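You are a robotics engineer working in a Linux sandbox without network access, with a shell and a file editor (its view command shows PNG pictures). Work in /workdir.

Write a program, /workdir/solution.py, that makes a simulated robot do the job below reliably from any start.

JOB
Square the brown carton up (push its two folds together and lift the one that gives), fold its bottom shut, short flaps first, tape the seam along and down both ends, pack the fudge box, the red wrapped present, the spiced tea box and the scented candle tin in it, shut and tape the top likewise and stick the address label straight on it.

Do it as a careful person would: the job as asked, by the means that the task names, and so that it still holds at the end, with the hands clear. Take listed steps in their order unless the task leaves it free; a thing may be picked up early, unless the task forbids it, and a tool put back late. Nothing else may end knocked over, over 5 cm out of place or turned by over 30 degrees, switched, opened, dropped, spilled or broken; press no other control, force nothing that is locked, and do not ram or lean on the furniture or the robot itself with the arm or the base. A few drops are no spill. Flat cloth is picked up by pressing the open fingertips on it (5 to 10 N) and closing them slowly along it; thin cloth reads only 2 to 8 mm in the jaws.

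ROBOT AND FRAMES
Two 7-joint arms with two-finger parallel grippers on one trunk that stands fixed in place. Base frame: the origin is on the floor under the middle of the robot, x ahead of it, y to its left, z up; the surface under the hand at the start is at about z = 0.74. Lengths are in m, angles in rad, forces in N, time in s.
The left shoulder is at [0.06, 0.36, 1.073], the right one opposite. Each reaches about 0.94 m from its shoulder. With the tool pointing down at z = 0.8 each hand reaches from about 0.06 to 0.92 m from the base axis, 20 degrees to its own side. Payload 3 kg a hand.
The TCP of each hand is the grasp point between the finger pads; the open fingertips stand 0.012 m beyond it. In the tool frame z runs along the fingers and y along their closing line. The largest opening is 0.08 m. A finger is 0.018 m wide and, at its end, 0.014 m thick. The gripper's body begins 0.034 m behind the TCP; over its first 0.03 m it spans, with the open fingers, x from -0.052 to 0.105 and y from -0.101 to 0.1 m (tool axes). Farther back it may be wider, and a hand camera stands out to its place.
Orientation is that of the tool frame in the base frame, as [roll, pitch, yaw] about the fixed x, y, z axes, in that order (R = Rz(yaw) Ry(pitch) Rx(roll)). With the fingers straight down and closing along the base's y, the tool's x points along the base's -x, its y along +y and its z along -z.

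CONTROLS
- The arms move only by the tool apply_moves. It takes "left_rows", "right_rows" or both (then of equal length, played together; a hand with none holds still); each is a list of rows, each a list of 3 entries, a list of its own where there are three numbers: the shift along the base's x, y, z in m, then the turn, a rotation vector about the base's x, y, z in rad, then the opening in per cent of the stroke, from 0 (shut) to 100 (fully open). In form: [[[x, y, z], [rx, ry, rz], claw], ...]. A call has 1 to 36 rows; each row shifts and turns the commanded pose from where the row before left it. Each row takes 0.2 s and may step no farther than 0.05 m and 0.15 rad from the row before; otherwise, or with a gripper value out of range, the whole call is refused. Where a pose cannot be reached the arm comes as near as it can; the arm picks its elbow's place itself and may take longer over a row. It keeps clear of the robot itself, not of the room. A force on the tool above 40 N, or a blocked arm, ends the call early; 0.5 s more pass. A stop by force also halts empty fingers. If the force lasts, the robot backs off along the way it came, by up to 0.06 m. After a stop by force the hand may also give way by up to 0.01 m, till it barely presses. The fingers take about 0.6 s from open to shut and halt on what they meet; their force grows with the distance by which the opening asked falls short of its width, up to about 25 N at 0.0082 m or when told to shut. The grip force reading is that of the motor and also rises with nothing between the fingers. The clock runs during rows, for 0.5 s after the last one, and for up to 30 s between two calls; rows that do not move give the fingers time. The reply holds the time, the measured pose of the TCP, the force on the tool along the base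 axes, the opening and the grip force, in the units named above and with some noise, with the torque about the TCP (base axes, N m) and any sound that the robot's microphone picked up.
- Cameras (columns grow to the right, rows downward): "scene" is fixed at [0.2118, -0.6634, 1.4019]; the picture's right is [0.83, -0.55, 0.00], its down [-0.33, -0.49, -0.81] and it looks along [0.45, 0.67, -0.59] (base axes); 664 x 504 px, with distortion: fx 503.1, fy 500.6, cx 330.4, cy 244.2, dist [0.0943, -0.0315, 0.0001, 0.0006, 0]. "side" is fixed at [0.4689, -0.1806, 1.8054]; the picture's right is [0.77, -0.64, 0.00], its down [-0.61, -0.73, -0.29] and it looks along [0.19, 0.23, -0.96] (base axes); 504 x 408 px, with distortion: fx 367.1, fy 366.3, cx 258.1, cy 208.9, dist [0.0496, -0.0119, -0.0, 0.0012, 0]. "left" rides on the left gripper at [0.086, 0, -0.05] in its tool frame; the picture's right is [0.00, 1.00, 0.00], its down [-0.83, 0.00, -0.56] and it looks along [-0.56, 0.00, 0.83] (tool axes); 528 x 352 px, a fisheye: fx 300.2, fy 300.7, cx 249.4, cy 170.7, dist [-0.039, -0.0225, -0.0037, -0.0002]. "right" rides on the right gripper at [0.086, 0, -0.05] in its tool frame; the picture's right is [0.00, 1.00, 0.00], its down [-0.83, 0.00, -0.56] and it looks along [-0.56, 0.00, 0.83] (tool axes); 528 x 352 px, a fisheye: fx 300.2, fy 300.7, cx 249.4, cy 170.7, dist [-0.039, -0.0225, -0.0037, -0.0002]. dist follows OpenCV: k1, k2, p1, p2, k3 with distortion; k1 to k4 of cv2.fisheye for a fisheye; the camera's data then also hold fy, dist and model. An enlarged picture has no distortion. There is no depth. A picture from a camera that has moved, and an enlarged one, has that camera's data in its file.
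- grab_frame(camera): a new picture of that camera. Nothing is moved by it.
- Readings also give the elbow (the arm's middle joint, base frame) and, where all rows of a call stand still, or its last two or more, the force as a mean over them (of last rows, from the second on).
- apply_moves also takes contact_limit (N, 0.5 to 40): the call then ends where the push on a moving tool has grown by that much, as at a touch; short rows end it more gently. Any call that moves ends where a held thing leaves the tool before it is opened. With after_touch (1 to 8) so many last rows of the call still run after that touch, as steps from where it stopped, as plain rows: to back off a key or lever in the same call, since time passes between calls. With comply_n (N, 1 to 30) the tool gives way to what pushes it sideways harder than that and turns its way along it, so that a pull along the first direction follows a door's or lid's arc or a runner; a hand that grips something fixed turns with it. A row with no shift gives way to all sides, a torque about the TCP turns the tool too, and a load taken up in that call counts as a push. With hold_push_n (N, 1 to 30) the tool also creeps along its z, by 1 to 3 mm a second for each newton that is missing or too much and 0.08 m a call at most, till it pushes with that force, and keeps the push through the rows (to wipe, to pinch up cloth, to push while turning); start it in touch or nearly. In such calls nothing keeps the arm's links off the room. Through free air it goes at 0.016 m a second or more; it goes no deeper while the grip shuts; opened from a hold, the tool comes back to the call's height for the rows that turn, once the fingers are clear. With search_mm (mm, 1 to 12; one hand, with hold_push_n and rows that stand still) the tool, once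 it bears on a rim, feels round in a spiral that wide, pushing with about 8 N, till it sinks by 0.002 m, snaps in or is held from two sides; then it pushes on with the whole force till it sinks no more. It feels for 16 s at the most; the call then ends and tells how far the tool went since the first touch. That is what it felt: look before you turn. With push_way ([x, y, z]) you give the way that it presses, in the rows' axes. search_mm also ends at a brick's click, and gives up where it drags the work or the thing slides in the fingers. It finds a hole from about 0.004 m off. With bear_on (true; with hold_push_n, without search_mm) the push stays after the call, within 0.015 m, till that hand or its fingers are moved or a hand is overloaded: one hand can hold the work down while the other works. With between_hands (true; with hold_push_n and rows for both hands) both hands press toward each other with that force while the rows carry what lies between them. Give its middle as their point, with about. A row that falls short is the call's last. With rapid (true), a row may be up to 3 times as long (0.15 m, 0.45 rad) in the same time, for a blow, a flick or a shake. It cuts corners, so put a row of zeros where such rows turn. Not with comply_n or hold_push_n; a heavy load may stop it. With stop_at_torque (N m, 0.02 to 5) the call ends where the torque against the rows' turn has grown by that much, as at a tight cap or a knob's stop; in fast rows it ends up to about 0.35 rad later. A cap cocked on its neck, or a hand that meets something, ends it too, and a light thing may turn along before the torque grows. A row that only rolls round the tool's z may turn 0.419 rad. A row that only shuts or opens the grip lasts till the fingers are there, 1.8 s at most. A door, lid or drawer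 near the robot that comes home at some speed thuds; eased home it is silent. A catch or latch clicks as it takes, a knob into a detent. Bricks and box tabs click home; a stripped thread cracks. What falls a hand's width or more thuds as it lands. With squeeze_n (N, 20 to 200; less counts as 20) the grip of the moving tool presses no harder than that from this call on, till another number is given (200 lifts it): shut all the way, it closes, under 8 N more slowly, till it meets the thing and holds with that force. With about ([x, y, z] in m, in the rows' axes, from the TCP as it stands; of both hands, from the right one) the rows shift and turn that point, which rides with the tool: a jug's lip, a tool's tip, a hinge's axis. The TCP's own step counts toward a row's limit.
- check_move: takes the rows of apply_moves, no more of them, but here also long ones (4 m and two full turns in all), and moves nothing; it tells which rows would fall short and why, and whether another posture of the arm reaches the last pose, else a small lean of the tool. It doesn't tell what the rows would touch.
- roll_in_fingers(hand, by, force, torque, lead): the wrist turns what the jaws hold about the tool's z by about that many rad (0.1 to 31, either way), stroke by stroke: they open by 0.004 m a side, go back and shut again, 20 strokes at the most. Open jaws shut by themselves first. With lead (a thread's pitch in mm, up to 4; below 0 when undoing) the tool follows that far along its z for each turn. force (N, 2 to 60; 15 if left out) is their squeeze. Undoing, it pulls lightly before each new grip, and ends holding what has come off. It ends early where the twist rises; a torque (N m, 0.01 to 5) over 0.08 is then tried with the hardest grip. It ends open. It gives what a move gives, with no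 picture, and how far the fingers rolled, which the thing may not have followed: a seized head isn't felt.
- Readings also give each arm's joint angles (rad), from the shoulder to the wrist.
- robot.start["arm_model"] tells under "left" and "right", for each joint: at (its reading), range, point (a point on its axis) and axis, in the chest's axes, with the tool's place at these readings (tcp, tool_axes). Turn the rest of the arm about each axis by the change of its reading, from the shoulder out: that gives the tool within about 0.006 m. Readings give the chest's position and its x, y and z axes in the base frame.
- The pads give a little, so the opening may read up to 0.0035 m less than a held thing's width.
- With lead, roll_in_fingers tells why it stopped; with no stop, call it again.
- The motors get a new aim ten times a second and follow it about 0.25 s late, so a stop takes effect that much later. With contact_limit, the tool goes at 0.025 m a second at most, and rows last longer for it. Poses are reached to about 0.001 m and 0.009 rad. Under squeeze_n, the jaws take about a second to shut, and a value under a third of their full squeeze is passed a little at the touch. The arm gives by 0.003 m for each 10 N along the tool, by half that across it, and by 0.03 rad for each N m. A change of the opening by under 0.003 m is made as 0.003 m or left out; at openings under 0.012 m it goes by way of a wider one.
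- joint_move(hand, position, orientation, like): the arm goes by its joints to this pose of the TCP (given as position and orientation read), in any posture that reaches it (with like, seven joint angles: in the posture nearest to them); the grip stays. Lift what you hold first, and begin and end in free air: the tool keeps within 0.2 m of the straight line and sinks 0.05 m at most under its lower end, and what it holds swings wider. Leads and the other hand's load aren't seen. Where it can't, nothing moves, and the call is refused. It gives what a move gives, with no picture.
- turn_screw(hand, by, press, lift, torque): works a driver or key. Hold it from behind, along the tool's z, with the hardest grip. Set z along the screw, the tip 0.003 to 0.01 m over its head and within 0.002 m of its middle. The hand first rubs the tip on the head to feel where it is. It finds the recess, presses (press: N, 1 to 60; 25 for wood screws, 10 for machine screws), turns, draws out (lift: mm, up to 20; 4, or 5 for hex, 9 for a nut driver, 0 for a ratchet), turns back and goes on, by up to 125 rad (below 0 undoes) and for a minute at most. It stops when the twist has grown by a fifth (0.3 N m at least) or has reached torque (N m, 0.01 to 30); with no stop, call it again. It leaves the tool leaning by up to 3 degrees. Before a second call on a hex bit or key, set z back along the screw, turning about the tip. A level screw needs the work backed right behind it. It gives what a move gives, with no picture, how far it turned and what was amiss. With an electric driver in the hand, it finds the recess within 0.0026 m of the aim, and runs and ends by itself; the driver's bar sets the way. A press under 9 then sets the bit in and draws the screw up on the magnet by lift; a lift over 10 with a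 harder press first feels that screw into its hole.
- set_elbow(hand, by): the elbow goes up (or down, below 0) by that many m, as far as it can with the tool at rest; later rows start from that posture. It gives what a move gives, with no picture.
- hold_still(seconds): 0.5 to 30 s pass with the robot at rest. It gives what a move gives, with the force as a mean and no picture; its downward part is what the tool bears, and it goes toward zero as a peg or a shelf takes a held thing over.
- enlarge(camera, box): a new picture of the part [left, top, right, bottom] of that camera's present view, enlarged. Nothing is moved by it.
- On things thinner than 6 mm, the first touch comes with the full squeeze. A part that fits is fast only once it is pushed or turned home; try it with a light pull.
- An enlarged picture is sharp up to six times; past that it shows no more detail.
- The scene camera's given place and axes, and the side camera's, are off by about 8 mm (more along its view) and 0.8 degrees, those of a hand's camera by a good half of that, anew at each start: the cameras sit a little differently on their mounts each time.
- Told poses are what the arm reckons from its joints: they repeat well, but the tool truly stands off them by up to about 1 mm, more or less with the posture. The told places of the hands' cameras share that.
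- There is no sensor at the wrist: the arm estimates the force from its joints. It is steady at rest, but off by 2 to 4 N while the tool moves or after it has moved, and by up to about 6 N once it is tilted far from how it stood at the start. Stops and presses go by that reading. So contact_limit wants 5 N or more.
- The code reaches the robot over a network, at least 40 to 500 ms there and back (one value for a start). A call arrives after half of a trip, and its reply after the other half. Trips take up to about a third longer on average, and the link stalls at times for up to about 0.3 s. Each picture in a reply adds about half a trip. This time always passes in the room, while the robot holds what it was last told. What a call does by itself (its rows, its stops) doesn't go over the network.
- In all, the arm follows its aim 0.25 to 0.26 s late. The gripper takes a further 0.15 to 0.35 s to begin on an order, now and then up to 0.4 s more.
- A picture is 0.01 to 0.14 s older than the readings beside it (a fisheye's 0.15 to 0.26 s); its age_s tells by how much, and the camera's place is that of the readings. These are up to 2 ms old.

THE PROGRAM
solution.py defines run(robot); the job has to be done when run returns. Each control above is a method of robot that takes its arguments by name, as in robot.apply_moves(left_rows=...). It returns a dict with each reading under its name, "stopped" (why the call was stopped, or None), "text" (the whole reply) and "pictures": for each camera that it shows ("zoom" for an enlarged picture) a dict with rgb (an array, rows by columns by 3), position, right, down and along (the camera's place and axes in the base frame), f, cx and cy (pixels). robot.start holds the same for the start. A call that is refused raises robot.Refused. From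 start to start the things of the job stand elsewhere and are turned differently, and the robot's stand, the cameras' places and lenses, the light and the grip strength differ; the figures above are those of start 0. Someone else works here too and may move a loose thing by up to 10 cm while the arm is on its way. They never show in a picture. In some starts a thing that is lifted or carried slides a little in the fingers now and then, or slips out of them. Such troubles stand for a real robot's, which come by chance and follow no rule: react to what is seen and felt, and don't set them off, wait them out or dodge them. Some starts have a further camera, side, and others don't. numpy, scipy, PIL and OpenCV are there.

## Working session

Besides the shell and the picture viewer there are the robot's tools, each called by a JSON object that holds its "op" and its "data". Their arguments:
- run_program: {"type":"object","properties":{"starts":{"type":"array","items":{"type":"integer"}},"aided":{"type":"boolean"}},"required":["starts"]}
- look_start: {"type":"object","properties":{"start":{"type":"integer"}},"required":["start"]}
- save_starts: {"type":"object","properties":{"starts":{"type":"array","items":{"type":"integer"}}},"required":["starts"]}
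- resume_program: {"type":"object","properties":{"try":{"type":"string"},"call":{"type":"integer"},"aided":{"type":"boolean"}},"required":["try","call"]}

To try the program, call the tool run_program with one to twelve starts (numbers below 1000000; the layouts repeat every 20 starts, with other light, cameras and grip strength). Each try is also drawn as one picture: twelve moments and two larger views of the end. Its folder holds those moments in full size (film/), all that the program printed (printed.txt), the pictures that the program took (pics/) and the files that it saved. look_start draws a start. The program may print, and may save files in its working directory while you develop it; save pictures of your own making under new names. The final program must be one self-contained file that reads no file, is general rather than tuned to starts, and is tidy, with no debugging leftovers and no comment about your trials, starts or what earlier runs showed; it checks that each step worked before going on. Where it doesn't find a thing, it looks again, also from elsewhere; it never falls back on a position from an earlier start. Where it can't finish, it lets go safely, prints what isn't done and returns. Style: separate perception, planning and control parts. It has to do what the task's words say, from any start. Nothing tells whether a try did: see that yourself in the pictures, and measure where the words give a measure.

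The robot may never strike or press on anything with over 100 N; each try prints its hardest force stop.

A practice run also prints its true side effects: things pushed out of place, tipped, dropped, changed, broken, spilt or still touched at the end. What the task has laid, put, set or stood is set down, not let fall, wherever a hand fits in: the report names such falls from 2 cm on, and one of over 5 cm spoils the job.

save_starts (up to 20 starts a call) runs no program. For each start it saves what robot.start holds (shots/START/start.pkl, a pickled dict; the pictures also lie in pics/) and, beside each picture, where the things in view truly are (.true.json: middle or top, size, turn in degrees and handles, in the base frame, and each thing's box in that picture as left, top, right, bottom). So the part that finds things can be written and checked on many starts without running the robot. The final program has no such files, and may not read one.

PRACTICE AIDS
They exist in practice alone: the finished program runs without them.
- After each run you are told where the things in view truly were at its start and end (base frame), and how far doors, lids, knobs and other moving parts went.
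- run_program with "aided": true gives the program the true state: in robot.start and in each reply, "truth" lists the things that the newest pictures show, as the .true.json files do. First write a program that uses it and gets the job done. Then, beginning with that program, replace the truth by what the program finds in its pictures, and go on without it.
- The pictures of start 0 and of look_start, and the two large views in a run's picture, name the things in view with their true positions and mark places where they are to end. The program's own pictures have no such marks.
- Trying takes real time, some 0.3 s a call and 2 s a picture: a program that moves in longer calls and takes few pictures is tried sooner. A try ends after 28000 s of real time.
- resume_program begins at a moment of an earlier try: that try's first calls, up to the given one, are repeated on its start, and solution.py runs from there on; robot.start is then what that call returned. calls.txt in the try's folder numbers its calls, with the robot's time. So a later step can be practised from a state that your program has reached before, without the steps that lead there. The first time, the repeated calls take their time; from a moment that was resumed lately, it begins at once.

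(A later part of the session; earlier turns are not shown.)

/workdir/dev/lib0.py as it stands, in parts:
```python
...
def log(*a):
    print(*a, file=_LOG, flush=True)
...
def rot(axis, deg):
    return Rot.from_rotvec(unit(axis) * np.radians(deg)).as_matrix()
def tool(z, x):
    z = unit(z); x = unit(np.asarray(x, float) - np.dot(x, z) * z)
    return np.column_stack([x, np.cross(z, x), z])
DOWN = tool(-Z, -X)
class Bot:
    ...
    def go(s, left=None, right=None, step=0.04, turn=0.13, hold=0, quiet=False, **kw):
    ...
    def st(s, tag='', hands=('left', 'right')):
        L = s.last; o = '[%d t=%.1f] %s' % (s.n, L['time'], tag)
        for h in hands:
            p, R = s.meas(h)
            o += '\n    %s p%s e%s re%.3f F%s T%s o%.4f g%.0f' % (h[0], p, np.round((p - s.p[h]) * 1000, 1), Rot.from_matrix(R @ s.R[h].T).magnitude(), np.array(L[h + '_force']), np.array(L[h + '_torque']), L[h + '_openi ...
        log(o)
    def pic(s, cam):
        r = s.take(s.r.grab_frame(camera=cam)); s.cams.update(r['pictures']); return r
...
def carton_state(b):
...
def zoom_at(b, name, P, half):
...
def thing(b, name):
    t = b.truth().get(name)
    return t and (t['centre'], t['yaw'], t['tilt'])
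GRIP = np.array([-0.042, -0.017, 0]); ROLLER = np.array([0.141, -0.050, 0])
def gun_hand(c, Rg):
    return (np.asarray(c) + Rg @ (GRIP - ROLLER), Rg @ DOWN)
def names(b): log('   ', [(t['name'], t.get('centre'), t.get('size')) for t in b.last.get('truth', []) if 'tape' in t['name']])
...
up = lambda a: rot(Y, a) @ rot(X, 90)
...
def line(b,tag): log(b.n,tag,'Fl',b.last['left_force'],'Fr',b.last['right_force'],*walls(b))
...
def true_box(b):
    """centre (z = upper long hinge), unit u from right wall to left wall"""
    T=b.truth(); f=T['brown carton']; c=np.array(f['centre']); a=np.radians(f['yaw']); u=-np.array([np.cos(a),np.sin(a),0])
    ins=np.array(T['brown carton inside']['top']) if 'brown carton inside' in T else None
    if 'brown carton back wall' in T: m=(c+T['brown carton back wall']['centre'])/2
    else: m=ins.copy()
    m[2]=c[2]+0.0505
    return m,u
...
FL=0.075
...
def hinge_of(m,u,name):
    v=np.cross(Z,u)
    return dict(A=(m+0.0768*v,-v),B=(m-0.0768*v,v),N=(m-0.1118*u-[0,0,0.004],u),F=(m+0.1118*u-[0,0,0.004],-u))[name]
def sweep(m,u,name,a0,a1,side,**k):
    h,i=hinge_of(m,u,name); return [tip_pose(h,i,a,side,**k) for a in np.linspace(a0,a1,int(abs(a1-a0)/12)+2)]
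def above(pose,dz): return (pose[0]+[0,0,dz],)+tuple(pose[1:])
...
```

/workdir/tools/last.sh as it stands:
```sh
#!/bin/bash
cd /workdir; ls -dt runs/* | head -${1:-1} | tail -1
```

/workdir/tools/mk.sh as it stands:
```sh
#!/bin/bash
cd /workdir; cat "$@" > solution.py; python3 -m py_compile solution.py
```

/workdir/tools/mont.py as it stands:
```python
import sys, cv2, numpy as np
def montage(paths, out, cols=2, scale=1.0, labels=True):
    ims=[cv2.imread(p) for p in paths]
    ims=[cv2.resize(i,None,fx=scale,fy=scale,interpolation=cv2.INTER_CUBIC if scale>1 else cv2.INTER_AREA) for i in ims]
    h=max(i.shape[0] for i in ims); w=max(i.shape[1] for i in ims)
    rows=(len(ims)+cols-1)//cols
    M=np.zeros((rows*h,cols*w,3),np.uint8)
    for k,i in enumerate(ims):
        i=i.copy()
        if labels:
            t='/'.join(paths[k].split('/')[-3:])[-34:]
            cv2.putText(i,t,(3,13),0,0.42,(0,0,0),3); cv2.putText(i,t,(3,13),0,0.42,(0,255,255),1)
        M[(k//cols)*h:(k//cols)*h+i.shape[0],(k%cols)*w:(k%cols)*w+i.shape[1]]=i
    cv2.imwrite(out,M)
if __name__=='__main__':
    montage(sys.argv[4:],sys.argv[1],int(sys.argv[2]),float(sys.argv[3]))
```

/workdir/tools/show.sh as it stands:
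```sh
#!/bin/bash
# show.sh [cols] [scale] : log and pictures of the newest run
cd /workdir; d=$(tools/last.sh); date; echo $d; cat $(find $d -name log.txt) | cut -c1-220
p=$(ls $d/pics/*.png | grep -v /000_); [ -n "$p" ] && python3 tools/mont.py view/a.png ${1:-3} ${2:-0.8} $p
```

```bash
cd /workdir; tools/show.sh 3 0.9
```

```text
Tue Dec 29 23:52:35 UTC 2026
runs/023_start9
[ 0.5985 -0.113   0.9165] [ 0.8746 -0.4848 -0.    ]
3 H -0.010 Fl [2.4, -2.0, 0.3] Fr [-0.2, 0.3, -0.9] [86.2] [0.64, -0.048, 0.866] 90 151.0
    C[0.64, -0.048, 0.866] yaw151.0 tilt90 bW=93.8 bb=-71.2 bt=0.6 fb=-72.1 ft=0.9 lW=86.2 lb=70.9 rW=86.2 rb=77.2
4 H -0.025 Fl [2.4, -1.9, 0.2] Fr [-2.0, -2.3, 2.0] [86.2] [0.64, -0.048, 0.866] 90 151.0
    C[0.64, -0.048, 0.866] yaw151.0 tilt90 bW=93.8 bb=-71.2 bt=0.6 fb=-72.1 ft=0.9 lW=86.2 lb=81.7 rW=86.2 rb=81.8
5 H -0.034 Fl [2.4, -1.9, 0.3] Fr [-1.6, -0.4, 4.5] [87.4] [0.637, -0.047, 0.867] 90 151.0
    C[0.637, -0.047, 0.867] yaw151.0 tilt90 bW=92.6 bb=-75.9 bt=0.6 fb=-72.1 lW=87.4 lb=88.0 lt=0.0 rW=87.4 rb=88.1
6 H -0.038 Fl [2.4, -2.0, 0.2] Fr [-1.1, -1.4, 6.4] [87.4] [0.638, -0.047, 0.866] 90 151.0
    C[0.638, -0.047, 0.866] yaw151.0 tilt90 bW=92.6 bb=-79.4 bt=0.5 fb=-72.1 lW=87.4 lb=90.5 lt=0.0 rW=87.4 rb=91.6
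7 H -0.042 Fl [2.5, -1.9, 0.2] Fr [-3.1, -1.0, 11.7] [87.4] [0.638, -0.046, 0.866] 90 151.0
    C[0.638, -0.046, 0.866] yaw151.0 tilt90 bW=92.6 bb=-81.7 bt=0.2 fb=-72.1 ft=1.4 lW=87.4 lb=96.5 rW=87.4 rb=98.3
    C[0.638, -0.046, 0.866] yaw151.0 tilt90 bW=92.6 bb=-81.8 bt=-0.0 fb=-72.1 ft=1.6 lW=87.4 lb=97.1 rW=87.4 rb=98.6
9 -40 Fl [2.9, 0.3, -0.1] Fr [-3.1, -1.1, 11.2] [87.4] [0.637, -0.047, 0.866] 90 151.0
    C[0.637, -0.047, 0.866] yaw151.0 tilt90 bW=92.6 bb=-82.0 bt=0.6 fb=-39.2 ft=1.0 lW=87.4 lb=97.5 rW=87.4 rb=99.0
10 0 Fl [2.6, 2.9, -1.2] Fr [-4.1, -2.4, 11.6] [87.4] [0.637, -0.047, 0.866] 90 151.0
    C[0.637, -0.047, 0.866] yaw151.0 tilt90 bW=92.6 bb=-82.1 bt=0.9 fb=2.8 ft=1.1 lW=87.4 lb=97.5 rW=87.4 rb=99.1
11 25 Fl [1.4, 2.3, -0.1] Fr [-3.7, -1.4, 11.8] [87.4] [0.637, -0.047, 0.866] 90 151.0
    C[0.637, -0.047, 0.866] yaw151.0 tilt90 bW=92.6 bb=-82.1 bt=0.8 fb=28.0 ft=1.2 lW=87.4 lb=97.5 rW=87.4 rb=99.2
12 50 Fl [3.0, 2.2, -0.1] Fr [-2.4, -2.6, 10.6] [87.4] [0.637, -0.047, 0.866] 90 151.0
    C[0.637, -0.047, 0.866] yaw151.0 tilt90 bW=92.6 bb=-82.1 bt=0.9 fb=50.1 ft=1.1 lW=87.4 lb=97.5 rW=87.4 rb=99.3
15 H up Fl [2.3, 0.1, 1.7] Fr [-2.7, -1.1, 0.5] [87.4] [0.637, -0.048, 0.866] 90 151.0
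    C[0.637, -0.048, 0.866] yaw151.0 tilt90 bW=92.6 bb=-71.2 bt=1.2 fb=50.1 ft=1.0 lW=87.4 lb=88.7 rW=87.4 rb=84.9
16 A shut Fl [3.0, 0.2, 10.0] Fr [-3.0, 1.4, 2.3] [87.4] [0.634, -0.054, 0.866] 90 151.0
    C[0.634, -0.054, 0.866] yaw151.0 tilt90 bW=92.6 bb=-71.1 bt=4.5 fb=90.3 ft=-1.3 lW=87.4 lb=90.0 rW=87.4 rb=90.0
    C[0.635, -0.052, 0.866] yaw151.0 tilt90 bW=92.5 bb=-71.1 bt=1.9 fb=27.5 ft=0.5 lW=87.5 lb=88.1 rW=87.5 rb=79.6
19 -40 Fl [1.1, -0.4, 1.2] Fr [-3.7, -2.4, 1.3] [87.5] [0.642, -0.036, 0.866] 84 151.0
    C[0.642, -0.036, 0.866] yaw151.0 tilt84 bW=92.5 bb=-64.6 bt=1.4 fb=27.2 lW=87.5 lb=88.1 lt=0.0 rW=87.5 rb=79.4
20 0 Fl [1.2, -0.3, 1.1] Fr [-2.2, -0.7, 1.5] [87.5] [0.651, -0.02, 0.863] 75 151.0
    C[0.651, -0.02, 0.863] yaw151.0 tilt75 bW=92.5 bb=-64.6 bt=1.4 fb=27.1 lW=87.5 lb=88.1 lt=0.0 rW=87.5 rb=79.4
21 25 Fl [1.1, -0.4, 1.2] Fr [-2.6, -0.7, 1.4] [87.5] [0.656, -0.012, 0.86] 71 151.0
    C[0.656, -0.012, 0.86] yaw151.0 tilt71 bW=92.5 bb=-64.5 bt=1.4 fb=26.9 lW=87.5 lb=88.1 lt=0.0 rW=87.5 rb=79.3
22 50 Fl [1.1, -0.4, 1.1] Fr [-4.9, -0.6, 3.1] [87.5] [0.671, 0.016, 0.862] 75 151.0
    C[0.671, 0.016, 0.862] yaw151.0 tilt75 bW=92.5 bb=-65.0 bt=1.4 fb=26.7 lW=87.5 lb=88.1 lt=0.0 rW=87.5 rb=79.2
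23 75 Fl [1.0, -0.3, 0.9] Fr [-3.0, 0.9, 3.3] [87.5] [0.686, 0.042, 0.865] 81 151.0
    C[0.686, 0.042, 0.865] yaw151.0 tilt81 bW=92.5 bb=-65.0 bt=1.4 fb=26.7 lW=87.5 lb=88.1 lt=0.0 rW=87.5 rb=79.2
24 92 Fl [1.4, 0.3, 0.7] Fr [-1.6, 0.0, 1.4] [87.5] [0.692, 0.055, 0.866] 86 151.0
    C[0.692, 0.055, 0.866] yaw151.0 tilt86 bW=92.5 bb=-64.9 bt=1.4 fb=26.7 lW=87.5 lb=88.1 lt=0.0 rW=87.5 rb=79.2
    C[0.688, 0.046, 0.866] yaw151.0 tilt90 bW=92.5 bb=-63.1 bt=1.6 fb=26.7 lW=87.5 lb=88.1 lt=0.0 rW=87.5 rb=79.2
    C[0.688, 0.046, 0.866] yaw151.0 tilt90 bW=92.5 bb=-63.1 bt=1.6 fb=26.7 lW=87.5 lb=88.1 rW=87.5 rb=79.2 rt=0.4
```

```bash
cd /workdir; cat > dev/e19.py <<'EOF'
def run(robot):
    b = Bot(robot); b.g=dict(left=70,right=70)
    b.pic('side'); m,u=true_box(b); v=np.cross(Z,u); log(m,u)
    RH=tool(-Z,v); H=m+0.036*v
    B=sweep(m,u,'B',-72,-72,1,off=0.025,lean=25)[0]
    b.go(left=(H+[0,0,0.06],RH,0),right=above(B,0.08),hold=2)
    b.go(left=(H+[0,0,-0.04],),step=0.015,hold=1); line(b,'H'); carton_state(b)
    b.go(right=B); last=-72
    r=b.go(right=sweep(m,u,'B',-72,50,1,lean=25)); line(b,'B50'); carton_state(b)
    b.go(left=(H+[0,0,0.06]+0.015*v,),step=0.02); line(b,'H up'); carton_state(b)
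    RA=tool(-Z,-u); hA,iA=hinge_of(m,u,'A'); hA=hA-0.075*u
    def fa(a,off=0):
        t=np.radians(a); d=np.sin(t)*iA+np.cos(t)*Z; n=-np.cos(t)*iA+np.sin(t)*Z
        if a<0: tip=hA+FL*d-iA*(0.016+off)-Z*0.016
        else: tip=hA+(FL-0.018)*d+n*(0.0058+off)-iA*0.010
        return (tip+0.008*Z,RA,0)
    sh=lambda w,d:[(p+d,R,0) for p,R,g in w]
    b.go(left=(m+0.16*v-0.075*u+[0,0,0.1],RA),right=sweep(m,u,'B',50,80,1,lean=30)+sh(sweep(m,u,'B',80,80,1,lean=35,overlap=0.025),0.07*u)); line(b,'B80'); carton_state(b)
    p,R,g=sh(sweep(m,u,'B',90,90,1,lean=35,overlap=0.025),0.07*u)[0]
    b.go(right=(p-[0,0,0.004],R,0),left=above(fa(-75,0.02),0.06)); line(b,'B shut'); carton_state(b)
    b.go(left=fa(-75,0.02)); last=-75
    for a in (-40,0,40,70,88):
        r=b.go(left=[fa(x) for x in np.linspace(last,a,5)]); line(b,a); carton_state(b); last=a
        if r['stopped']: return
    b.pic('side')
    b.go(left=(m-0.075*u+[0,0,0.0138],)); line(b,'seam'); carton_state(b)
    b.go(left=(None,None,50),hold=2);  b.go(left=(m-0.075*u+[0,0,0.009],)); line(b,'press'); carton_state(b)
    b.go(right=(b.p['right']+[0,-0.03,0.08],)); line(b,'right off'); carton_state(b); b.pic('side'); b.pic('left')
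EOF
tools/mk.sh dev/lib0.py dev/e19.py
```

```text
(no output)
```

{"op": "resume_program", "data": {"try": "020_start9", "call": 112, "aided": true}}

```text
start 9: the program ran to its end; ended at 270 s after 21 calls; force stops 0; side effects: none; picture: runs/024_start9/film.png
truly, at the start (base frame, m): brown carton middle [0.624, -0.055, 0.742], turned -90.0 degrees; fudge box middle [0.627, 0.199, 0.761], turned -2.0 degrees; brown carton inside top [0.579, -0.055, 0.818], turned -90.0 degrees; red wrapped present middle [0.529, 0.293, 0.763], turned 0.0 degrees; spiced tea box middle [0.629, 0.291, 0.765], turned 3.0 degrees; scented candle tin middle [0.529, 0.199, 0.764], turned -90.0 degrees; address label middle [0.753, 0.21, 0.815], turned -90.0 degrees; brown carton back wall middle [0.624, -0.205, 0.751], turned to 178.0 degrees (shut 90.0, open 0.0); brown carton back top flap middle [0.713, -0.205, 0.751], turned to 0.0 degrees (shut 90.0, open 0.0); brown carton right wall middle [0.624, -0.24, 0.744], turned to 2.0 degrees (shut 90.0, open 0.0); brown carton right top flap middle [0.709, -0.24, 0.744], turned to -0.0 degrees (shut 90.0, open 0.0); plywood mat middle [0.579, 0.245, 0.743], turned -90.0 degrees; brown carton back bottom flap middle [0.535, -0.205, 0.751], turned to 0.0 degrees (shut 90.0, open 0.0); brown carton right bottom flap middle [0.539, -0.24, 0.744], turned to -0.0 degrees (shut 90.0, open 0.0); brown carton front top flap middle [0.713, -0.055, 0.742], turned to 0.0 degrees (shut 90.0, open 0.0); brown carton left wall middle [0.624, -0.02, 0.748], turned to 2.0 degrees (shut 90.0, open 0.0)
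truly, at the end (base frame, m): brown carton middle [0.716, -0.085, 0.866], turned 153.0 degrees; fudge box middle [0.627, 0.2, 0.761], turned -2.0 degrees; brown carton inside top [0.681, -0.154, 0.911], turned 153.0 degrees; red wrapped present middle [0.529, 0.293, 0.763], turned 0.0 degrees; spiced tea box middle [0.629, 0.291, 0.765], turned 3.0 degrees; scented candle tin middle [0.529, 0.199, 0.764], turned -90.0 degrees; address label middle [0.763, 0.221, 0.815], turned -97.0 degrees; brown carton back bottom flap middle [0.655, -0.201, 0.948], turned to 36.6 degrees (shut 90.0, open 0.0); brown carton right wall middle [0.581, -0.103, 0.866], turned to 88.9 degrees (shut 90.0, open 0.0); brown carton right bottom flap middle [0.614, -0.12, 0.915], turned to 86.9 degrees (shut 90.0, open 0.0); brown carton left bottom flap middle [0.746, -0.186, 0.917], turned to 84.2 degrees (shut 90.0, open 0.0); brown carton back wall middle [0.644, -0.221, 0.866], turned to 91.1 degrees (shut 90.0, open 0.0); brown carton right top flap middle [0.581, -0.103, 0.782], turned to 0.4 degrees (shut 90.0, open 0.0); brown carton front bottom flap middle [0.733, -0.053, 0.929], turned to -72.0 degrees (shut 90.0, open 0.0); brown carton left wall middle [0.78, -0.204, 0.866], turned to 88.9 degrees (shut 90.0, open 0.0); brown carton back top flap middle [0.644, -0.221, 0.778], turned to 0.2 degrees (shut 90.0, open 0.0)
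truly, parts that move: brown carton back wall turns from 90 (shut) to 0 (open) degrees: 178 at the start, 91.1 to 178 on the way, 91.1 at the end; brown carton back top flap turns from 90 (shut) to 0 (open) degrees: 0 at the start, -1.8 to 0.8 on the way, 0.2 at the end; brown carton right wall turns from 90 (shut) to 0 (open) degrees: 2 at the start, 2 to 88.9 on the way, 88.9 at the end; brown carton right top flap turns from 90 (shut) to 0 (open) degrees: -0 at the start, -0 to 0.4 on the way, 0.4 at the end; brown carton back bottom flap turns from 90 (shut) to 0 (open) degrees: 0 at the start, -71.2 to 90.3 on the way, 36.6 at the end; brown carton right bottom flap turns from 90 (shut) to 0 (open) degrees: -0 at the start, -0 to 94.2 on the way, 86.9 at the end; brown carton front top flap turns from 90 (shut) to 0 (open) degrees: 0 at the start, 0 to 1.8 on the way, 1.8 at the end; brown carton left wall turns from 90 (shut) to 0 (open) degrees: 2 at the start, 2 to 88.9 on the way, 88.9 at the end
```

```bash
cd /workdir; tools/show.sh 2 1.0
```

```text
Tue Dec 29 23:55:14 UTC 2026
runs/024_start9
[ 0.5985 -0.113   0.9165] [ 0.8746 -0.4848 -0.    ]
3 H Fl [0.6, -0.9, 6.6] Fr [-3.1, -0.3, 1.2] [87.5] [0.64, -0.049, 0.866] 90 151.0
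    C[0.64, -0.049, 0.866] yaw151.0 tilt90 bW=92.5 bb=-71.1 bt=0.7 fb=-79.7 ft=0.6 lW=87.5 lb=93.2 rW=87.5 rb=94.1
5 B50 Fl [0.1, 1.2, 7.6] Fr [-2.8, -2.1, 3.1] [87.5] [0.641, -0.047, 0.866] 90 151.0
    C[0.641, -0.047, 0.866] yaw151.0 tilt90 bW=92.5 bb=49.7 bt=0.6 fb=-79.6 ft=1.8 lW=87.5 lb=93.0 rW=87.5 rb=94.2
6 H up Fl [0.5, -0.5, -0.3] Fr [-2.0, 0.3, 5.2] [87.4] [0.641, -0.047, 0.866] 90 151.0
    C[0.641, -0.047, 0.866] yaw151.0 tilt90 bW=92.6 bb=49.8 bt=0.6 fb=-72.1 ft=1.8 lW=87.4 lb=84.9 rW=87.4 rb=88.7
7 B80 Fl [1.5, 0.5, -0.5] Fr [-5.6, 0.7, 6.2] [88.8] [0.712, -0.083, 0.866] 90 153.0
    C[0.712, -0.083, 0.866] yaw153.0 tilt90 bW=91.2 bb=79.6 bt=-0.4 fb=-72.0 lW=88.8 lb=88.8 rW=88.8 rb=89.2 rt=0.4
8 B shut Fl [0.8, 0.8, 0.0] Fr [-6.9, 0.6, 16.2] [88.9] [0.713, -0.081, 0.866] 90 153.0
    C[0.713, -0.081, 0.866] yaw153.0 tilt90 bW=91.1 bb=90.3 bt=-1.8 fb=-72.0 lW=88.9 lb=90.0 rW=88.9 rb=90.0 rt=0.4
10 -40 Fl [3.8, 0.3, -1.0] Fr [-6.1, 0.7, 15.5] [88.9] [0.713, -0.081, 0.866] 90 153.0
    C[0.713, -0.081, 0.866] yaw153.0 tilt90 bW=91.1 bb=90.3 bt=-1.6 fb=-72.0 lW=88.9 lb=90.0 rW=88.9 rb=90.0 rt=0.4
11 0 Fl [1.1, -0.8, -0.9] Fr [-5.5, 1.2, 15.3] [88.9] [0.713, -0.081, 0.866] 90 153.0
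    C[0.713, -0.081, 0.866] yaw153.0 tilt90 bW=91.1 bb=90.3 bt=-1.6 fb=-72.0 lW=88.9 lb=90.0 rW=88.9 rb=90.0 rt=0.4
12 40 Fl [0.2, -0.7, -2.3] Fr [-6.3, 1.1, 15.9] [88.9] [0.713, -0.081, 0.866] 90 153.0
    C[0.713, -0.081, 0.866] yaw153.0 tilt90 bW=91.1 bb=90.3 bt=-1.6 fb=-72.0 lW=88.9 lb=90.0 rW=88.9 rb=90.0 rt=0.4
13 70 Fl [1.4, -0.3, -0.5] Fr [-6.7, 0.8, 16.3] [88.9] [0.713, -0.081, 0.866] 90 153.0
    C[0.713, -0.081, 0.866] yaw153.0 tilt90 bW=91.1 bb=90.3 bt=-1.6 fb=-72.0 lW=88.9 lb=90.0 rW=88.9 rb=90.0 rt=0.4
14 88 Fl [2.6, 0.4, 2.0] Fr [-6.4, 0.8, 15.9] [88.9] [0.713, -0.081, 0.866] 90 153.0
    C[0.713, -0.081, 0.866] yaw153.0 tilt90 bW=91.1 bb=90.3 bt=-1.6 fb=-72.0 lW=88.9 lb=90.0 rW=88.9 rb=90.0 rt=0.4
16 seam Fl [2.6, -0.1, 1.1] Fr [-6.1, 1.2, 15.7] [88.9] [0.713, -0.082, 0.866] 90 153.0
    C[0.713, -0.082, 0.866] yaw153.0 tilt90 bW=91.1 bb=90.3 bt=-1.5 fb=-72.0 lW=88.9 lb=90.0 rW=88.9 rb=90.0 rt=0.4
18 press Fl [2.1, -0.9, 1.4] Fr [-6.9, 0.4, 16.1] [88.9] [0.713, -0.082, 0.866] 90 153.0
    C[0.713, -0.082, 0.866] yaw153.0 tilt90 bW=91.1 bb=90.3 bt=-1.5 fb=-72.0 lW=88.9 lb=90.0 rW=88.9 rb=90.0 rt=0.4
19 right off Fl [2.1, -0.4, 0.6] Fr [-3.0, 0.5, 3.3] [88.9] [0.716, -0.085, 0.866] 90 153.0
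    C[0.716, -0.085, 0.866] yaw153.0 tilt90 bW=91.1 bb=36.6 bt=0.2 fb=-72.0 lW=88.9 lb=84.2 rW=88.9 rb=86.9 rt=0.4
```

```bash
cd /workdir; python3 - <<'EOF'
s=open('dev/e19.py').read()
s=s.replace("B=sweep(m,u,'B',-72,-72,1,off=0.025,lean=25)[0]","mb=m+0.06*u; B=sweep(mb,u,'B',-72,-72,1,off=0.025,lean=25,g=0)[0]")
s=s.replace("sweep(m,u,'B',-72,50,1,lean=25)","sweep(mb,u,'B',-72,50,1,lean=25,g=0)")
s=s.replace("sweep(m,u,'B',50,80,1,lean=30)+sh(sweep(m,u,'B',80,80,1,lean=35,overlap=0.025),0.07*u)","sweep(mb,u,'B',50,80,1,lean=35,g=0)")
s=s.replace("sh(sweep(m,u,'B',90,90,1,lean=35,overlap=0.025),0.07*u)[0]","sweep(mb,u,'B',90,90,1,lean=35)[0]")
open('dev/e19.py','w').write(s)
EOF
tools/mk.sh dev/lib0.py dev/e19.py
```

```text
(no output)
```

{"op": "resume_program", "data": {"try": "020_start9", "call": 112, "aided": true}}

```text
start 9: the program ran to its end; ended at 267 s after 21 calls; force stops 0; side effects: parcel back bottom is still touched; parcel front bottom is still touched; picture: runs/025_start9/film.png
truly, at the start (base frame, m): brown carton middle [0.624, -0.055, 0.742], turned -90.0 degrees; fudge box middle [0.627, 0.199, 0.761], turned -2.0 degrees; brown carton inside top [0.579, -0.055, 0.818], turned -90.0 degrees; red wrapped present middle [0.529, 0.293, 0.763], turned 0.0 degrees; spiced tea box middle [0.629, 0.291, 0.765], turned 3.0 degrees; scented candle tin middle [0.529, 0.199, 0.764], turned -90.0 degrees; address label middle [0.753, 0.21, 0.815], turned -90.0 degrees; brown carton back wall middle [0.624, -0.205, 0.751], turned to 178.0 degrees (shut 90.0, open 0.0); brown carton back top flap middle [0.713, -0.205, 0.751], turned to 0.0 degrees (shut 90.0, open 0.0); brown carton right wall middle [0.624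, -0.24, 0.744], turned to 2.0 degrees (shut 90.0, open 0.0); brown carton right top flap middle [0.709, -0.24, 0.744], turned to -0.0 degrees (shut 90.0, open 0.0); plywood mat middle [0.579, 0.245, 0.743], turned -90.0 degrees; brown carton back bottom flap middle [0.535, -0.205, 0.751], turned to 0.0 degrees (shut 90.0, open 0.0); brown carton right bottom flap middle [0.539, -0.24, 0.744], turned to -0.0 degrees (shut 90.0, open 0.0); brown carton front top flap middle [0.713, -0.055, 0.742], turned to 0.0 degrees (shut 90.0, open 0.0); brown carton left wall middle [0.624, -0.02, 0.748], turned to 2.0 degrees (shut 90.0, open 0.0)
truly, at the end (base frame, m): brown carton middle [0.642, -0.041, 0.866], turned 153.0 degrees; fudge box middle [0.627, 0.2, 0.761], turned -2.0 degrees; brown carton inside top [0.607, -0.109, 0.911], turned 153.0 degrees; red wrapped present middle [0.529, 0.293, 0.763], turned 0.0 degrees; spiced tea box middle [0.629, 0.291, 0.765], turned 3.0 degrees; scented candle tin middle [0.529, 0.199, 0.764], turned -90.0 degrees; address label middle [0.763, 0.221, 0.815], turned -97.0 degrees; brown carton right bottom flap middle [0.538, -0.076, 0.913], turned to 89.6 degrees (shut 90.0, open 0.0); brown carton right wall middle [0.504, -0.057, 0.866], turned to 87.4 degrees (shut 90.0, open 0.0); brown carton front bottom flap middle [0.625, -0.075, 0.921], turned to 84.8 degrees (shut 90.0, open 0.0); brown carton back bottom flap middle [0.584, -0.141, 0.919], turned to 86.4 degrees (shut 90.0, open 0.0); brown carton left bottom flap middle [0.671, -0.14, 0.914], turned to 89.6 degrees (shut 90.0, open 0.0); brown carton back wall middle [0.567, -0.175, 0.866], turned to 92.6 degrees (shut 90.0, open 0.0); brown carton right top flap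 middle [0.505, -0.057, 0.782], turned to 0.4 degrees (shut 90.0, open 0.0); brown carton left wall middle [0.704, -0.158, 0.866], turned to 87.4 degrees (shut 90.0, open 0.0); brown carton front top flap middle [0.641, -0.042, 0.778], turned to 2.4 degrees (shut 90.0, open 0.0)
truly, parts that move: brown carton back wall turns from 90 (shut) to 0 (open) degrees: 178 at the start, 92.5 to 178 on the way, 92.6 at the end; brown carton back top flap turns from 90 (shut) to 0 (open) degrees: 0 at the start, -1.8 to 0.8 on the way, -0.3 at the end; brown carton right wall turns from 90 (shut) to 0 (open) degrees: 2 at the start, 2 to 87.5 on the way, 87.4 at the end; brown carton right top flap turns from 90 (shut) to 0 (open) degrees: -0 at the start, -0 to 0.4 on the way, 0.4 at the end; brown carton back bottom flap turns from 90 (shut) to 0 (open) degrees: 0 at the start, -71.2 to 90.3 on the way, 86.4 at the end; brown carton right bottom flap turns from 90 (shut) to 0 (open) degrees: -0 at the start, -0 to 93.2 on the way, 89.6 at the end; brown carton front top flap turns from 90 (shut) to 0 (open) degrees: 0 at the start, 0 to 2.4 on the way, 2.4 at the end; brown carton left wall turns from 90 (shut) to 0 (open) degrees: 2 at the start, 2 to 87.5 on the way, 87.4 at the end
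```

```bash
cd /workdir; tools/show.sh 3 1.0
```

```text
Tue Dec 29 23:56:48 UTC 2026
runs/025_start9
[ 0.5985 -0.113   0.9165] [ 0.8746 -0.4848 -0.    ]
3 H Fl [0.7, -0.3, 7.9] Fr [-4.3, 1.0, 2.5] [87.4] [0.64, -0.049, 0.866] 90 151.0
    C[0.64, -0.049, 0.866] yaw151.0 tilt90 bW=92.6 bb=-71.1 bt=0.6 fb=-79.2 ft=0.8 lW=87.4 lb=92.9 rW=87.4 rb=93.2
5 B50 Fl [2.9, 0.3, 8.3] Fr [-3.2, -1.6, 2.8] [87.4] [0.641, -0.047, 0.866] 90 151.0
    C[0.641, -0.047, 0.866] yaw151.0 tilt90 bW=92.6 bb=50.5 bt=0.7 fb=-79.2 ft=1.7 lW=87.4 lb=92.8 rW=87.4 rb=93.2
6 H up Fl [0.2, -1.5, 1.4] Fr [-1.7, 0.6, 3.7] [87.4] [0.641, -0.045, 0.866] 90 151.0
    C[0.641, -0.045, 0.866] yaw151.0 tilt90 bW=92.6 bb=49.0 bt=0.3 fb=-72.1 lW=87.4 lb=84.7 lt=0.0 rW=87.4 rb=88.7
7 B80 Fl [1.0, 0.7, -1.4] Fr [-4.3, -4.1, 6.1] [87.4] [0.643, -0.04, 0.866] 90 152.0
    C[0.643, -0.04, 0.866] yaw152.0 tilt90 bW=92.6 bb=77.7 bt=-0.4 fb=-72.0 lW=87.4 lb=88.4 lt=0.0 rW=87.4 rb=89.4
8 B shut Fl [0.0, -0.4, 0.7] Fr [-4.9, 0.2, 15.5] [87.4] [0.644, -0.038, 0.866] 90 152.0
    C[0.644, -0.038, 0.866] yaw152.0 tilt90 bW=92.6 bb=90.3 bt=-1.8 fb=-72.0 lW=87.4 lb=90.0 lt=0.0 rW=87.4 rb=90.0
10 -40 Fl [3.3, 4.0, 5.2] Fr [-3.4, -6.6, 14.7] [87.4] [0.642, -0.042, 0.866] 90 153.0
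    C[0.642, -0.042, 0.866] yaw153.0 tilt90 bW=92.6 bb=90.3 bt=-0.2 fb=-34.1 lW=87.4 lb=90.0 lt=0.0 rW=87.4 rb=90.0
11 0 Fl [2.9, 2.4, 0.0] Fr [-2.6, -2.3, 13.1] [87.4] [0.642, -0.04, 0.866] 90 154.0
    C[0.642, -0.04, 0.866] yaw154.0 tilt90 bW=92.6 bb=90.3 bt=-0.9 fb=6.5 lW=87.4 lb=90.0 lt=0.0 rW=87.4 rb=90.0
12 40 Fl [3.1, 2.6, 1.2] Fr [-4.4, -4.8, 14.5] [87.4] [0.641, -0.041, 0.866] 90 154.0
    C[0.641, -0.041, 0.866] yaw154.0 tilt90 bW=92.6 bb=90.3 bt=-0.5 fb=43.2 lW=87.4 lb=90.0 lt=0.0 rW=87.4 rb=90.0
13 70 Fl [5.3, 2.0, 2.6] Fr [-4.9, -4.9, 14.6] [87.4] [0.641, -0.041, 0.866] 90 154.0
    C[0.641, -0.041, 0.866] yaw154.0 tilt90 bW=92.6 bb=90.3 bt=-0.3 fb=70.5 lW=87.4 lb=90.0 lt=0.0 rW=87.4 rb=90.0
14 88 Fl [3.2, 1.3, 5.4] Fr [-4.8, -5.1, 14.5] [87.4] [0.641, -0.041, 0.866] 90 154.0
    C[0.641, -0.041, 0.866] yaw154.0 tilt90 bW=92.6 bb=90.3 fb=86.6 lW=87.4 lb=90.0 lt=0.0 rW=87.4 rb=90.0 rt=0.4
  NOTE 16 ['left hand out of reach, approached as far as the arm can: row 1 (row 1: the arm would meet the other arm; short by 0.018 m and 0.0 rad)']
  STOP 16 None
16 seam Fl [1.6, 1.2, 2.2] Fr [-3.2, -3.2, 13.5] [87.4] [0.641, -0.041, 0.866] 90 154.0
    C[0.641, -0.041, 0.866] yaw154.0 tilt90 bW=92.6 bb=90.3 fb=88.2 lW=87.4 lb=90.0 lt=0.0 rW=87.4 rb=90.0 rt=0.4
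  NOTE 18 ['left hand out of reach, approached as far as the arm can: row 1 (row 1: the arm would meet the other arm; short by 0.019 m and 0.0 rad)']
  STOP 18 None
18 press Fl [1.0, -1.1, 3.5] Fr [-2.6, -0.7, 13.3] [87.5] [0.642, -0.04, 0.866] 90 153.0
    C[0.642, -0.04, 0.866] yaw153.0 tilt90 bW=92.5 bb=90.3 fb=86.3 lW=87.5 lb=90.0 lt=0.0 rW=87.5 rb=90.0 rt=0.4
19 right off Fl [0.5, -1.7, 5.8] Fr [-2.4, -1.5, 2.1] [87.4] [0.642, -0.041, 0.866] 90 153.0
    C[0.642, -0.041, 0.866] yaw153.0 tilt90 bW=92.6 bb=86.4 fb=84.8 ft=2.4 lW=87.4 lb=89.6 rW=87.4 rb=89.6 rt=0.4
```

```bash
cd /workdir; tail -3 runs/025_start9/calls.txt | cut -c1-200; cat >> dev/lib0.py <<'EOF'
def gun_R(u,a):
    return rot(Z,np.degrees(np.arctan2(u[1],u[0])))@up(a)
def gun_at(m,u,s,h,a,side=0):
    return gun_hand(m+s*u+h*Z+side*np.cross(Z,u),gun_R(u,a))
def gun_path(m,u,pts,ds=0.01,da=5):
    out=[]
    for p,q in zip(pts[:-1],pts[1:]):
        p,q=np.array(p,float),np.array(q,float); n=int(np.ceil(max(np.hypot(*(q-p)[:2])/ds,abs(q[2]-p[2])/da,1)))
        out+=[gun_at(m,u,*(p+(q-p)*k/n)) for k in range(1,n+1)]
    return out
def txt(r): return [l for l in r['text'].split('\n') if not l.startswith(('time', 'left_', 'right_', 'chest', 'left joints', 'right joints', 'stops so far'))]
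EOF
cat > dev/e20.py <<'EOF'
def run(robot):
    b = Bot(robot); b.g=dict(left=50,right=0)
    b.pic('side'); m,u=true_box(b); v=np.cross(Z,u); log(m,u)
    G=np.array([0.649,-0.42,0.769]); Rg=rot(Z,10); p=G+Rg@GRIP
    b.go(right=[(b.p['right']+[0,-0.08,0.03],),(p+[0,0,0.15],Rg@DOWN,50)], left=(None,None,100))
    b.go(left=(b.p['left']-[0,0,0.007],)); line(b,'press'); carton_state(b)
    b.go(right=(p,),step=0.025); b.go(right=(None,None,0),hold=3); b.st('grip',['right'])
    b.go(right=(p+[0,0,0.2],),step=0.02)
    b.go(right=gun_at(m,u,0.18,0.0,100,-0.10)); b.go(right=gun_at(m,u,0.15,-0.04,100)); b.st('ready'); b.pic('side'); b.pic('scene'); log(thing(b,'red tape gun')); carton_state(b)
    b.go(right=gun_at(m,u,0.11,-0.04,100),contact_limit=6,step=0.004); b.st('touch'); carton_state(b)
    c=b.p['right']-gun_R(u,100)@(GRIP-ROLLER); s=(c-m)@u; log('s',s)
    b.go(right=gun_at(m,u,s,-0.04,100),hold=4); b.st('held'); zoom_at(b,'scene',c,0.08)
    b.go(right=gun_path(m,u,[(s,-0.04,100),(s,-0.002,100)],0.005)); b.st('up'); carton_state(b); names(b); zoom_at(b,'scene',c,0.08)
    r=0.011; ctr=s-r
    b.go(right=gun_path(m,u,[(ctr+r*np.cos(t),r*np.sin(t),100-10*t/1.57) for t in np.linspace(0,1.57,6)])); b.st('corner'); carton_state(b)
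    b.go(right=gun_path(m,u,[(ctr,r,90),(0.04,r,90)],0.006)); b.st('top'); carton_state(b); names(b); zoom_at(b,'scene',c,0.1); b.pic('left');  zoom_at(b,'side',c,0.1)
EOF
tools/mk.sh dev/lib0.py dev/e20.py
```

```text
131 265.7 s apply_moves
132 266.2 s grab_frame
133 266.9 s grab_frame
```

{"op": "resume_program", "data": {"try": "025_start9", "call": 133, "aided": true}}

```text
start 9: the program ran to its end; ended at 306 s after 20 calls; force stops 1, the hardest at 71 N; side effects: parcel back bottom is still touched; parcel front bottom is still touched; picture: runs/026_start9/film.png
truly, at the start (base frame, m): brown carton middle [0.624, -0.055, 0.742], turned -90.0 degrees; fudge box middle [0.627, 0.199, 0.761], turned -2.0 degrees; brown carton inside top [0.579, -0.055, 0.818], turned -90.0 degrees; red wrapped present middle [0.529, 0.293, 0.763], turned 0.0 degrees; spiced tea box middle [0.629, 0.291, 0.765], turned 3.0 degrees; scented candle tin middle [0.529, 0.199, 0.764], turned -90.0 degrees; address label middle [0.753, 0.21, 0.815], turned -90.0 degrees; brown carton back wall middle [0.624, -0.205, 0.751], turned to 178.0 degrees (shut 90.0, open 0.0); brown carton back top flap middle [0.713, -0.205, 0.751], turned to 0.0 degrees (shut 90.0, open 0.0); brown carton right wall middle [0.624, -0.24, 0.744], turned to 2.0 degrees (shut 90.0, open 0.0); brown carton right top flap middle [0.709, -0.24, 0.744], turned to -0.0 degrees (shut 90.0, open 0.0); plywood mat middle [0.579, 0.245, 0.743], turned -90.0 degrees; brown carton back bottom flap middle [0.535, -0.205, 0.751], turned to 0.0 degrees (shut 90.0, open 0.0); brown carton right bottom flap middle [0.539, -0.24, 0.744], turned to -0.0 degrees (shut 90.0, open 0.0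); brown carton front top flap middle [0.713, -0.055, 0.742], turned to 0.0 degrees (shut 90.0, open 0.0); brown carton left wall middle [0.624, -0.02, 0.748], turned to 2.0 degrees (shut 90.0, open 0.0)
truly, at the end (base frame, m): brown carton middle [0.641, -0.041, 0.866], turned 154.0 degrees; fudge box middle [0.627, 0.2, 0.761], turned -2.0 degrees; brown carton inside top [0.607, -0.109, 0.911], turned 154.0 degrees; red wrapped present middle [0.529, 0.293, 0.763], turned 0.0 degrees; spiced tea box middle [0.629, 0.291, 0.765], turned 3.0 degrees; scented candle tin middle [0.529, 0.199, 0.764], turned -90.0 degrees; address label middle [0.763, 0.221, 0.815], turned -97.0 degrees; brown carton right bottom flap middle [0.537, -0.077, 0.914], turned to 89.6 degrees (shut 90.0, open 0.0); brown carton right wall middle [0.504, -0.058, 0.866], turned to 87.4 degrees (shut 90.0, open 0.0); brown carton front bottom flap middle [0.624, -0.074, 0.924], turned to 80.3 degrees (shut 90.0, open 0.0); brown carton back bottom flap middle [0.584, -0.141, 0.921], turned to 84.8 degrees (shut 90.0, open 0.0); brown carton back wall middle [0.567, -0.175, 0.866], turned to 92.6 degrees (shut 90.0, open 0.0); brown carton left bottom flap middle [0.671, -0.139, 0.914], turned to 89.5 degrees (shut 90.0, open 0.0); brown carton right top flap middle [0.504, -0.058, 0.782], turned to 0.4 degrees (shut 90.0, open 0.0); brown carton front top flap middle [0.641, -0.042, 0.778], turned to 1.9 degrees (shut 90.0, open 0.0); brown carton back top flap middle [0.567, -0.175, 0.778], turned to 1.3 degrees (shut 90.0, open 0.0)
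truly, parts that move: brown carton back wall turns from 90 (shut) to 0 (open) degrees: 178 at the start, 92.5 to 178 on the way, 92.6 at the end; brown carton back top flap turns from 90 (shut) to 0 (open) degrees: 0 at the start, -1.8 to 1.4 on the way, 1.3 at the end; brown carton right wall turns from 90 (shut) to 0 (open) degrees: 2 at the start, 2 to 87.5 on the way, 87.4 at the end; brown carton right top flap turns from 90 (shut) to 0 (open) degrees: -0 at the start, -0 to 0.4 on the way, 0.4 at the end; brown carton back bottom flap turns from 90 (shut) to 0 (open) degrees: 0 at the start, -71.2 to 90.3 on the way, 84.8 at the end; brown carton right bottom flap turns from 90 (shut) to 0 (open) degrees: -0 at the start, -0 to 93.2 on the way, 89.6 at the end; brown carton front top flap turns from 90 (shut) to 0 (open) degrees: 0 at the start, 0 to 3 on the way, 1.9 at the end; brown carton left wall turns from 90 (shut) to 0 (open) degrees: 2 at the start, 2 to 87.5 on the way, 87.4 at the end
```

```bash
cd /workdir; tools/show.sh 3 0.9
```

```text
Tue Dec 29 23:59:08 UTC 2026
runs/026_start9
[ 0.6045 -0.108   0.9165] [ 0.891 -0.454 -0.   ]
3 press Fl [0.2, -0.3, 14.1] Fr [0.7, -0.5, 2.0] [87.4] [0.642, -0.039, 0.866] 90 154.0
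    C[0.642, -0.039, 0.866] yaw154.0 tilt90 bW=92.6 bb=89.7 fb=88.6 ft=3.0 lb=89.7 rW=87.4 rb=89.7 rt=0.4
  STOP 4 stopped in row 6 (right hand): the force on the tool passed its limit at 71 N (the readings are from after the stop); the commanded pose is now the measured one
[5 t=277.7] grip
    r p[ 0.6101 -0.4434  0.7984] e[-0.2  0.   0.1] re0.003 F[-1.5  0.2  1.6] T[-0.03 -0.18  0.08] o0.0000 g26
[8 t=287.4] ready
    l p[ 0.5396 -0.0653  0.9352] e[-0.4 -2.1  7.5] re0.007 F[-0.4 -0.9  8.9] T[0.09 0.   0.  ] o0.0800 g0
    r p[ 0.7955 -0.2056  1.0506] e[ 0.1 -0.3 -0.4] re0.008 F[-4.9 -3.3  4.6] T[-0.38  0.63 -0.37] o0.0000 g26
None
    C[0.641, -0.041, 0.866] yaw154.0 tilt90 bW=92.6 bb=84.8 bt=1.3 fb=80.3 ft=1.9 lb=89.5 rW=87.4 rb=89.6 rt=0.4
[11 t=291.9] touch
    l p[ 0.5396 -0.0652  0.9352] e[-0.4 -2.   7.5] re0.007 F[0.3 0.  8.1] T[0.05 0.03 0.03] o0.0800 g0
    r p[ 0.7595 -0.1872  1.051 ] e[-0.3 -0.1  0. ] re0.007 F[-4.7 -4.2  1.1] T[ 0.07  0.35 -0.32] o0.0000 g26
    C[0.641, -0.041, 0.866] yaw154.0 tilt90 bW=92.6 bb=84.8 bt=1.3 fb=80.3 ft=1.9 lb=89.5 rW=87.4 rb=89.6 rt=0.4
s 0.10999999999999999
[12 t=293.9] held
    l p[ 0.5396 -0.0652  0.9352] e[-0.4 -2.   7.5] re0.007 F[0.  0.2 8.5] T[0.04 0.03 0.01] o0.0800 g0
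    r p[ 0.7595 -0.1876  1.0511] e[-0.3 -0.5  0.1] re0.007 F[-4.2 -4.1  1.8] T[ 0.01  0.34 -0.28] o0.0000 g26
[14 t=297.3] up
    l p[ 0.5396 -0.0652  0.9352] e[-0.4 -2.   7.5] re0.007 F[0.  0.3 8.6] T[0.04 0.03 0.02] o0.0800 g0
    r p[ 0.7591 -0.1874  1.0897] e[-0.7 -0.3  0.7] re0.006 F[-3.  -3.3  2.6] T[-0.16  0.45 -0.34] o0.0000 g26
    C[0.641, -0.041, 0.866] yaw154.0 tilt90 bW=92.6 bb=84.8 bt=1.3 fb=80.3 ft=1.9 lb=89.5 rW=87.4 rb=89.6 rt=0.4
    []
[16 t=300.1] corner
    l p[ 0.5396 -0.0652  0.9352] e[-0.4 -2.   7.5] re0.007 F[0.5 0.1 8. ] T[0.04 0.03 0.02] o0.0800 g0
    r p[ 0.7217 -0.1678  1.1101] e[-0.4  0.1 -0.4] re0.008 F[-3.3 -1.8  4.7] T[-0.3   0.46 -0.24] o0.0000 g26
    C[0.641, -0.041, 0.866] yaw154.0 tilt90 bW=92.6 bb=84.8 bt=1.3 fb=80.3 ft=1.9 lb=89.5 rW=87.4 rb=89.6 rt=0.4
[17 t=303.2] top
    l p[ 0.5396 -0.0652  0.9352] e[-0.4 -2.   7.5] re0.007 F[0.2 0.1 8.2] T[0.05 0.03 0.01] o0.0800 g0
    r p[ 0.6685 -0.1413  1.1105] e[-1.  -0.2  0. ] re0.008 F[-3.1 -0.8  2.6] T[-0.07  0.4  -0.34] o0.0000 g26
    C[0.641, -0.041, 0.866] yaw154.0 tilt90 bW=92.6 bb=84.8 bt=1.3 fb=80.3 ft=1.9 lb=89.5 rW=87.4 rb=89.6 rt=0.4
    []
```

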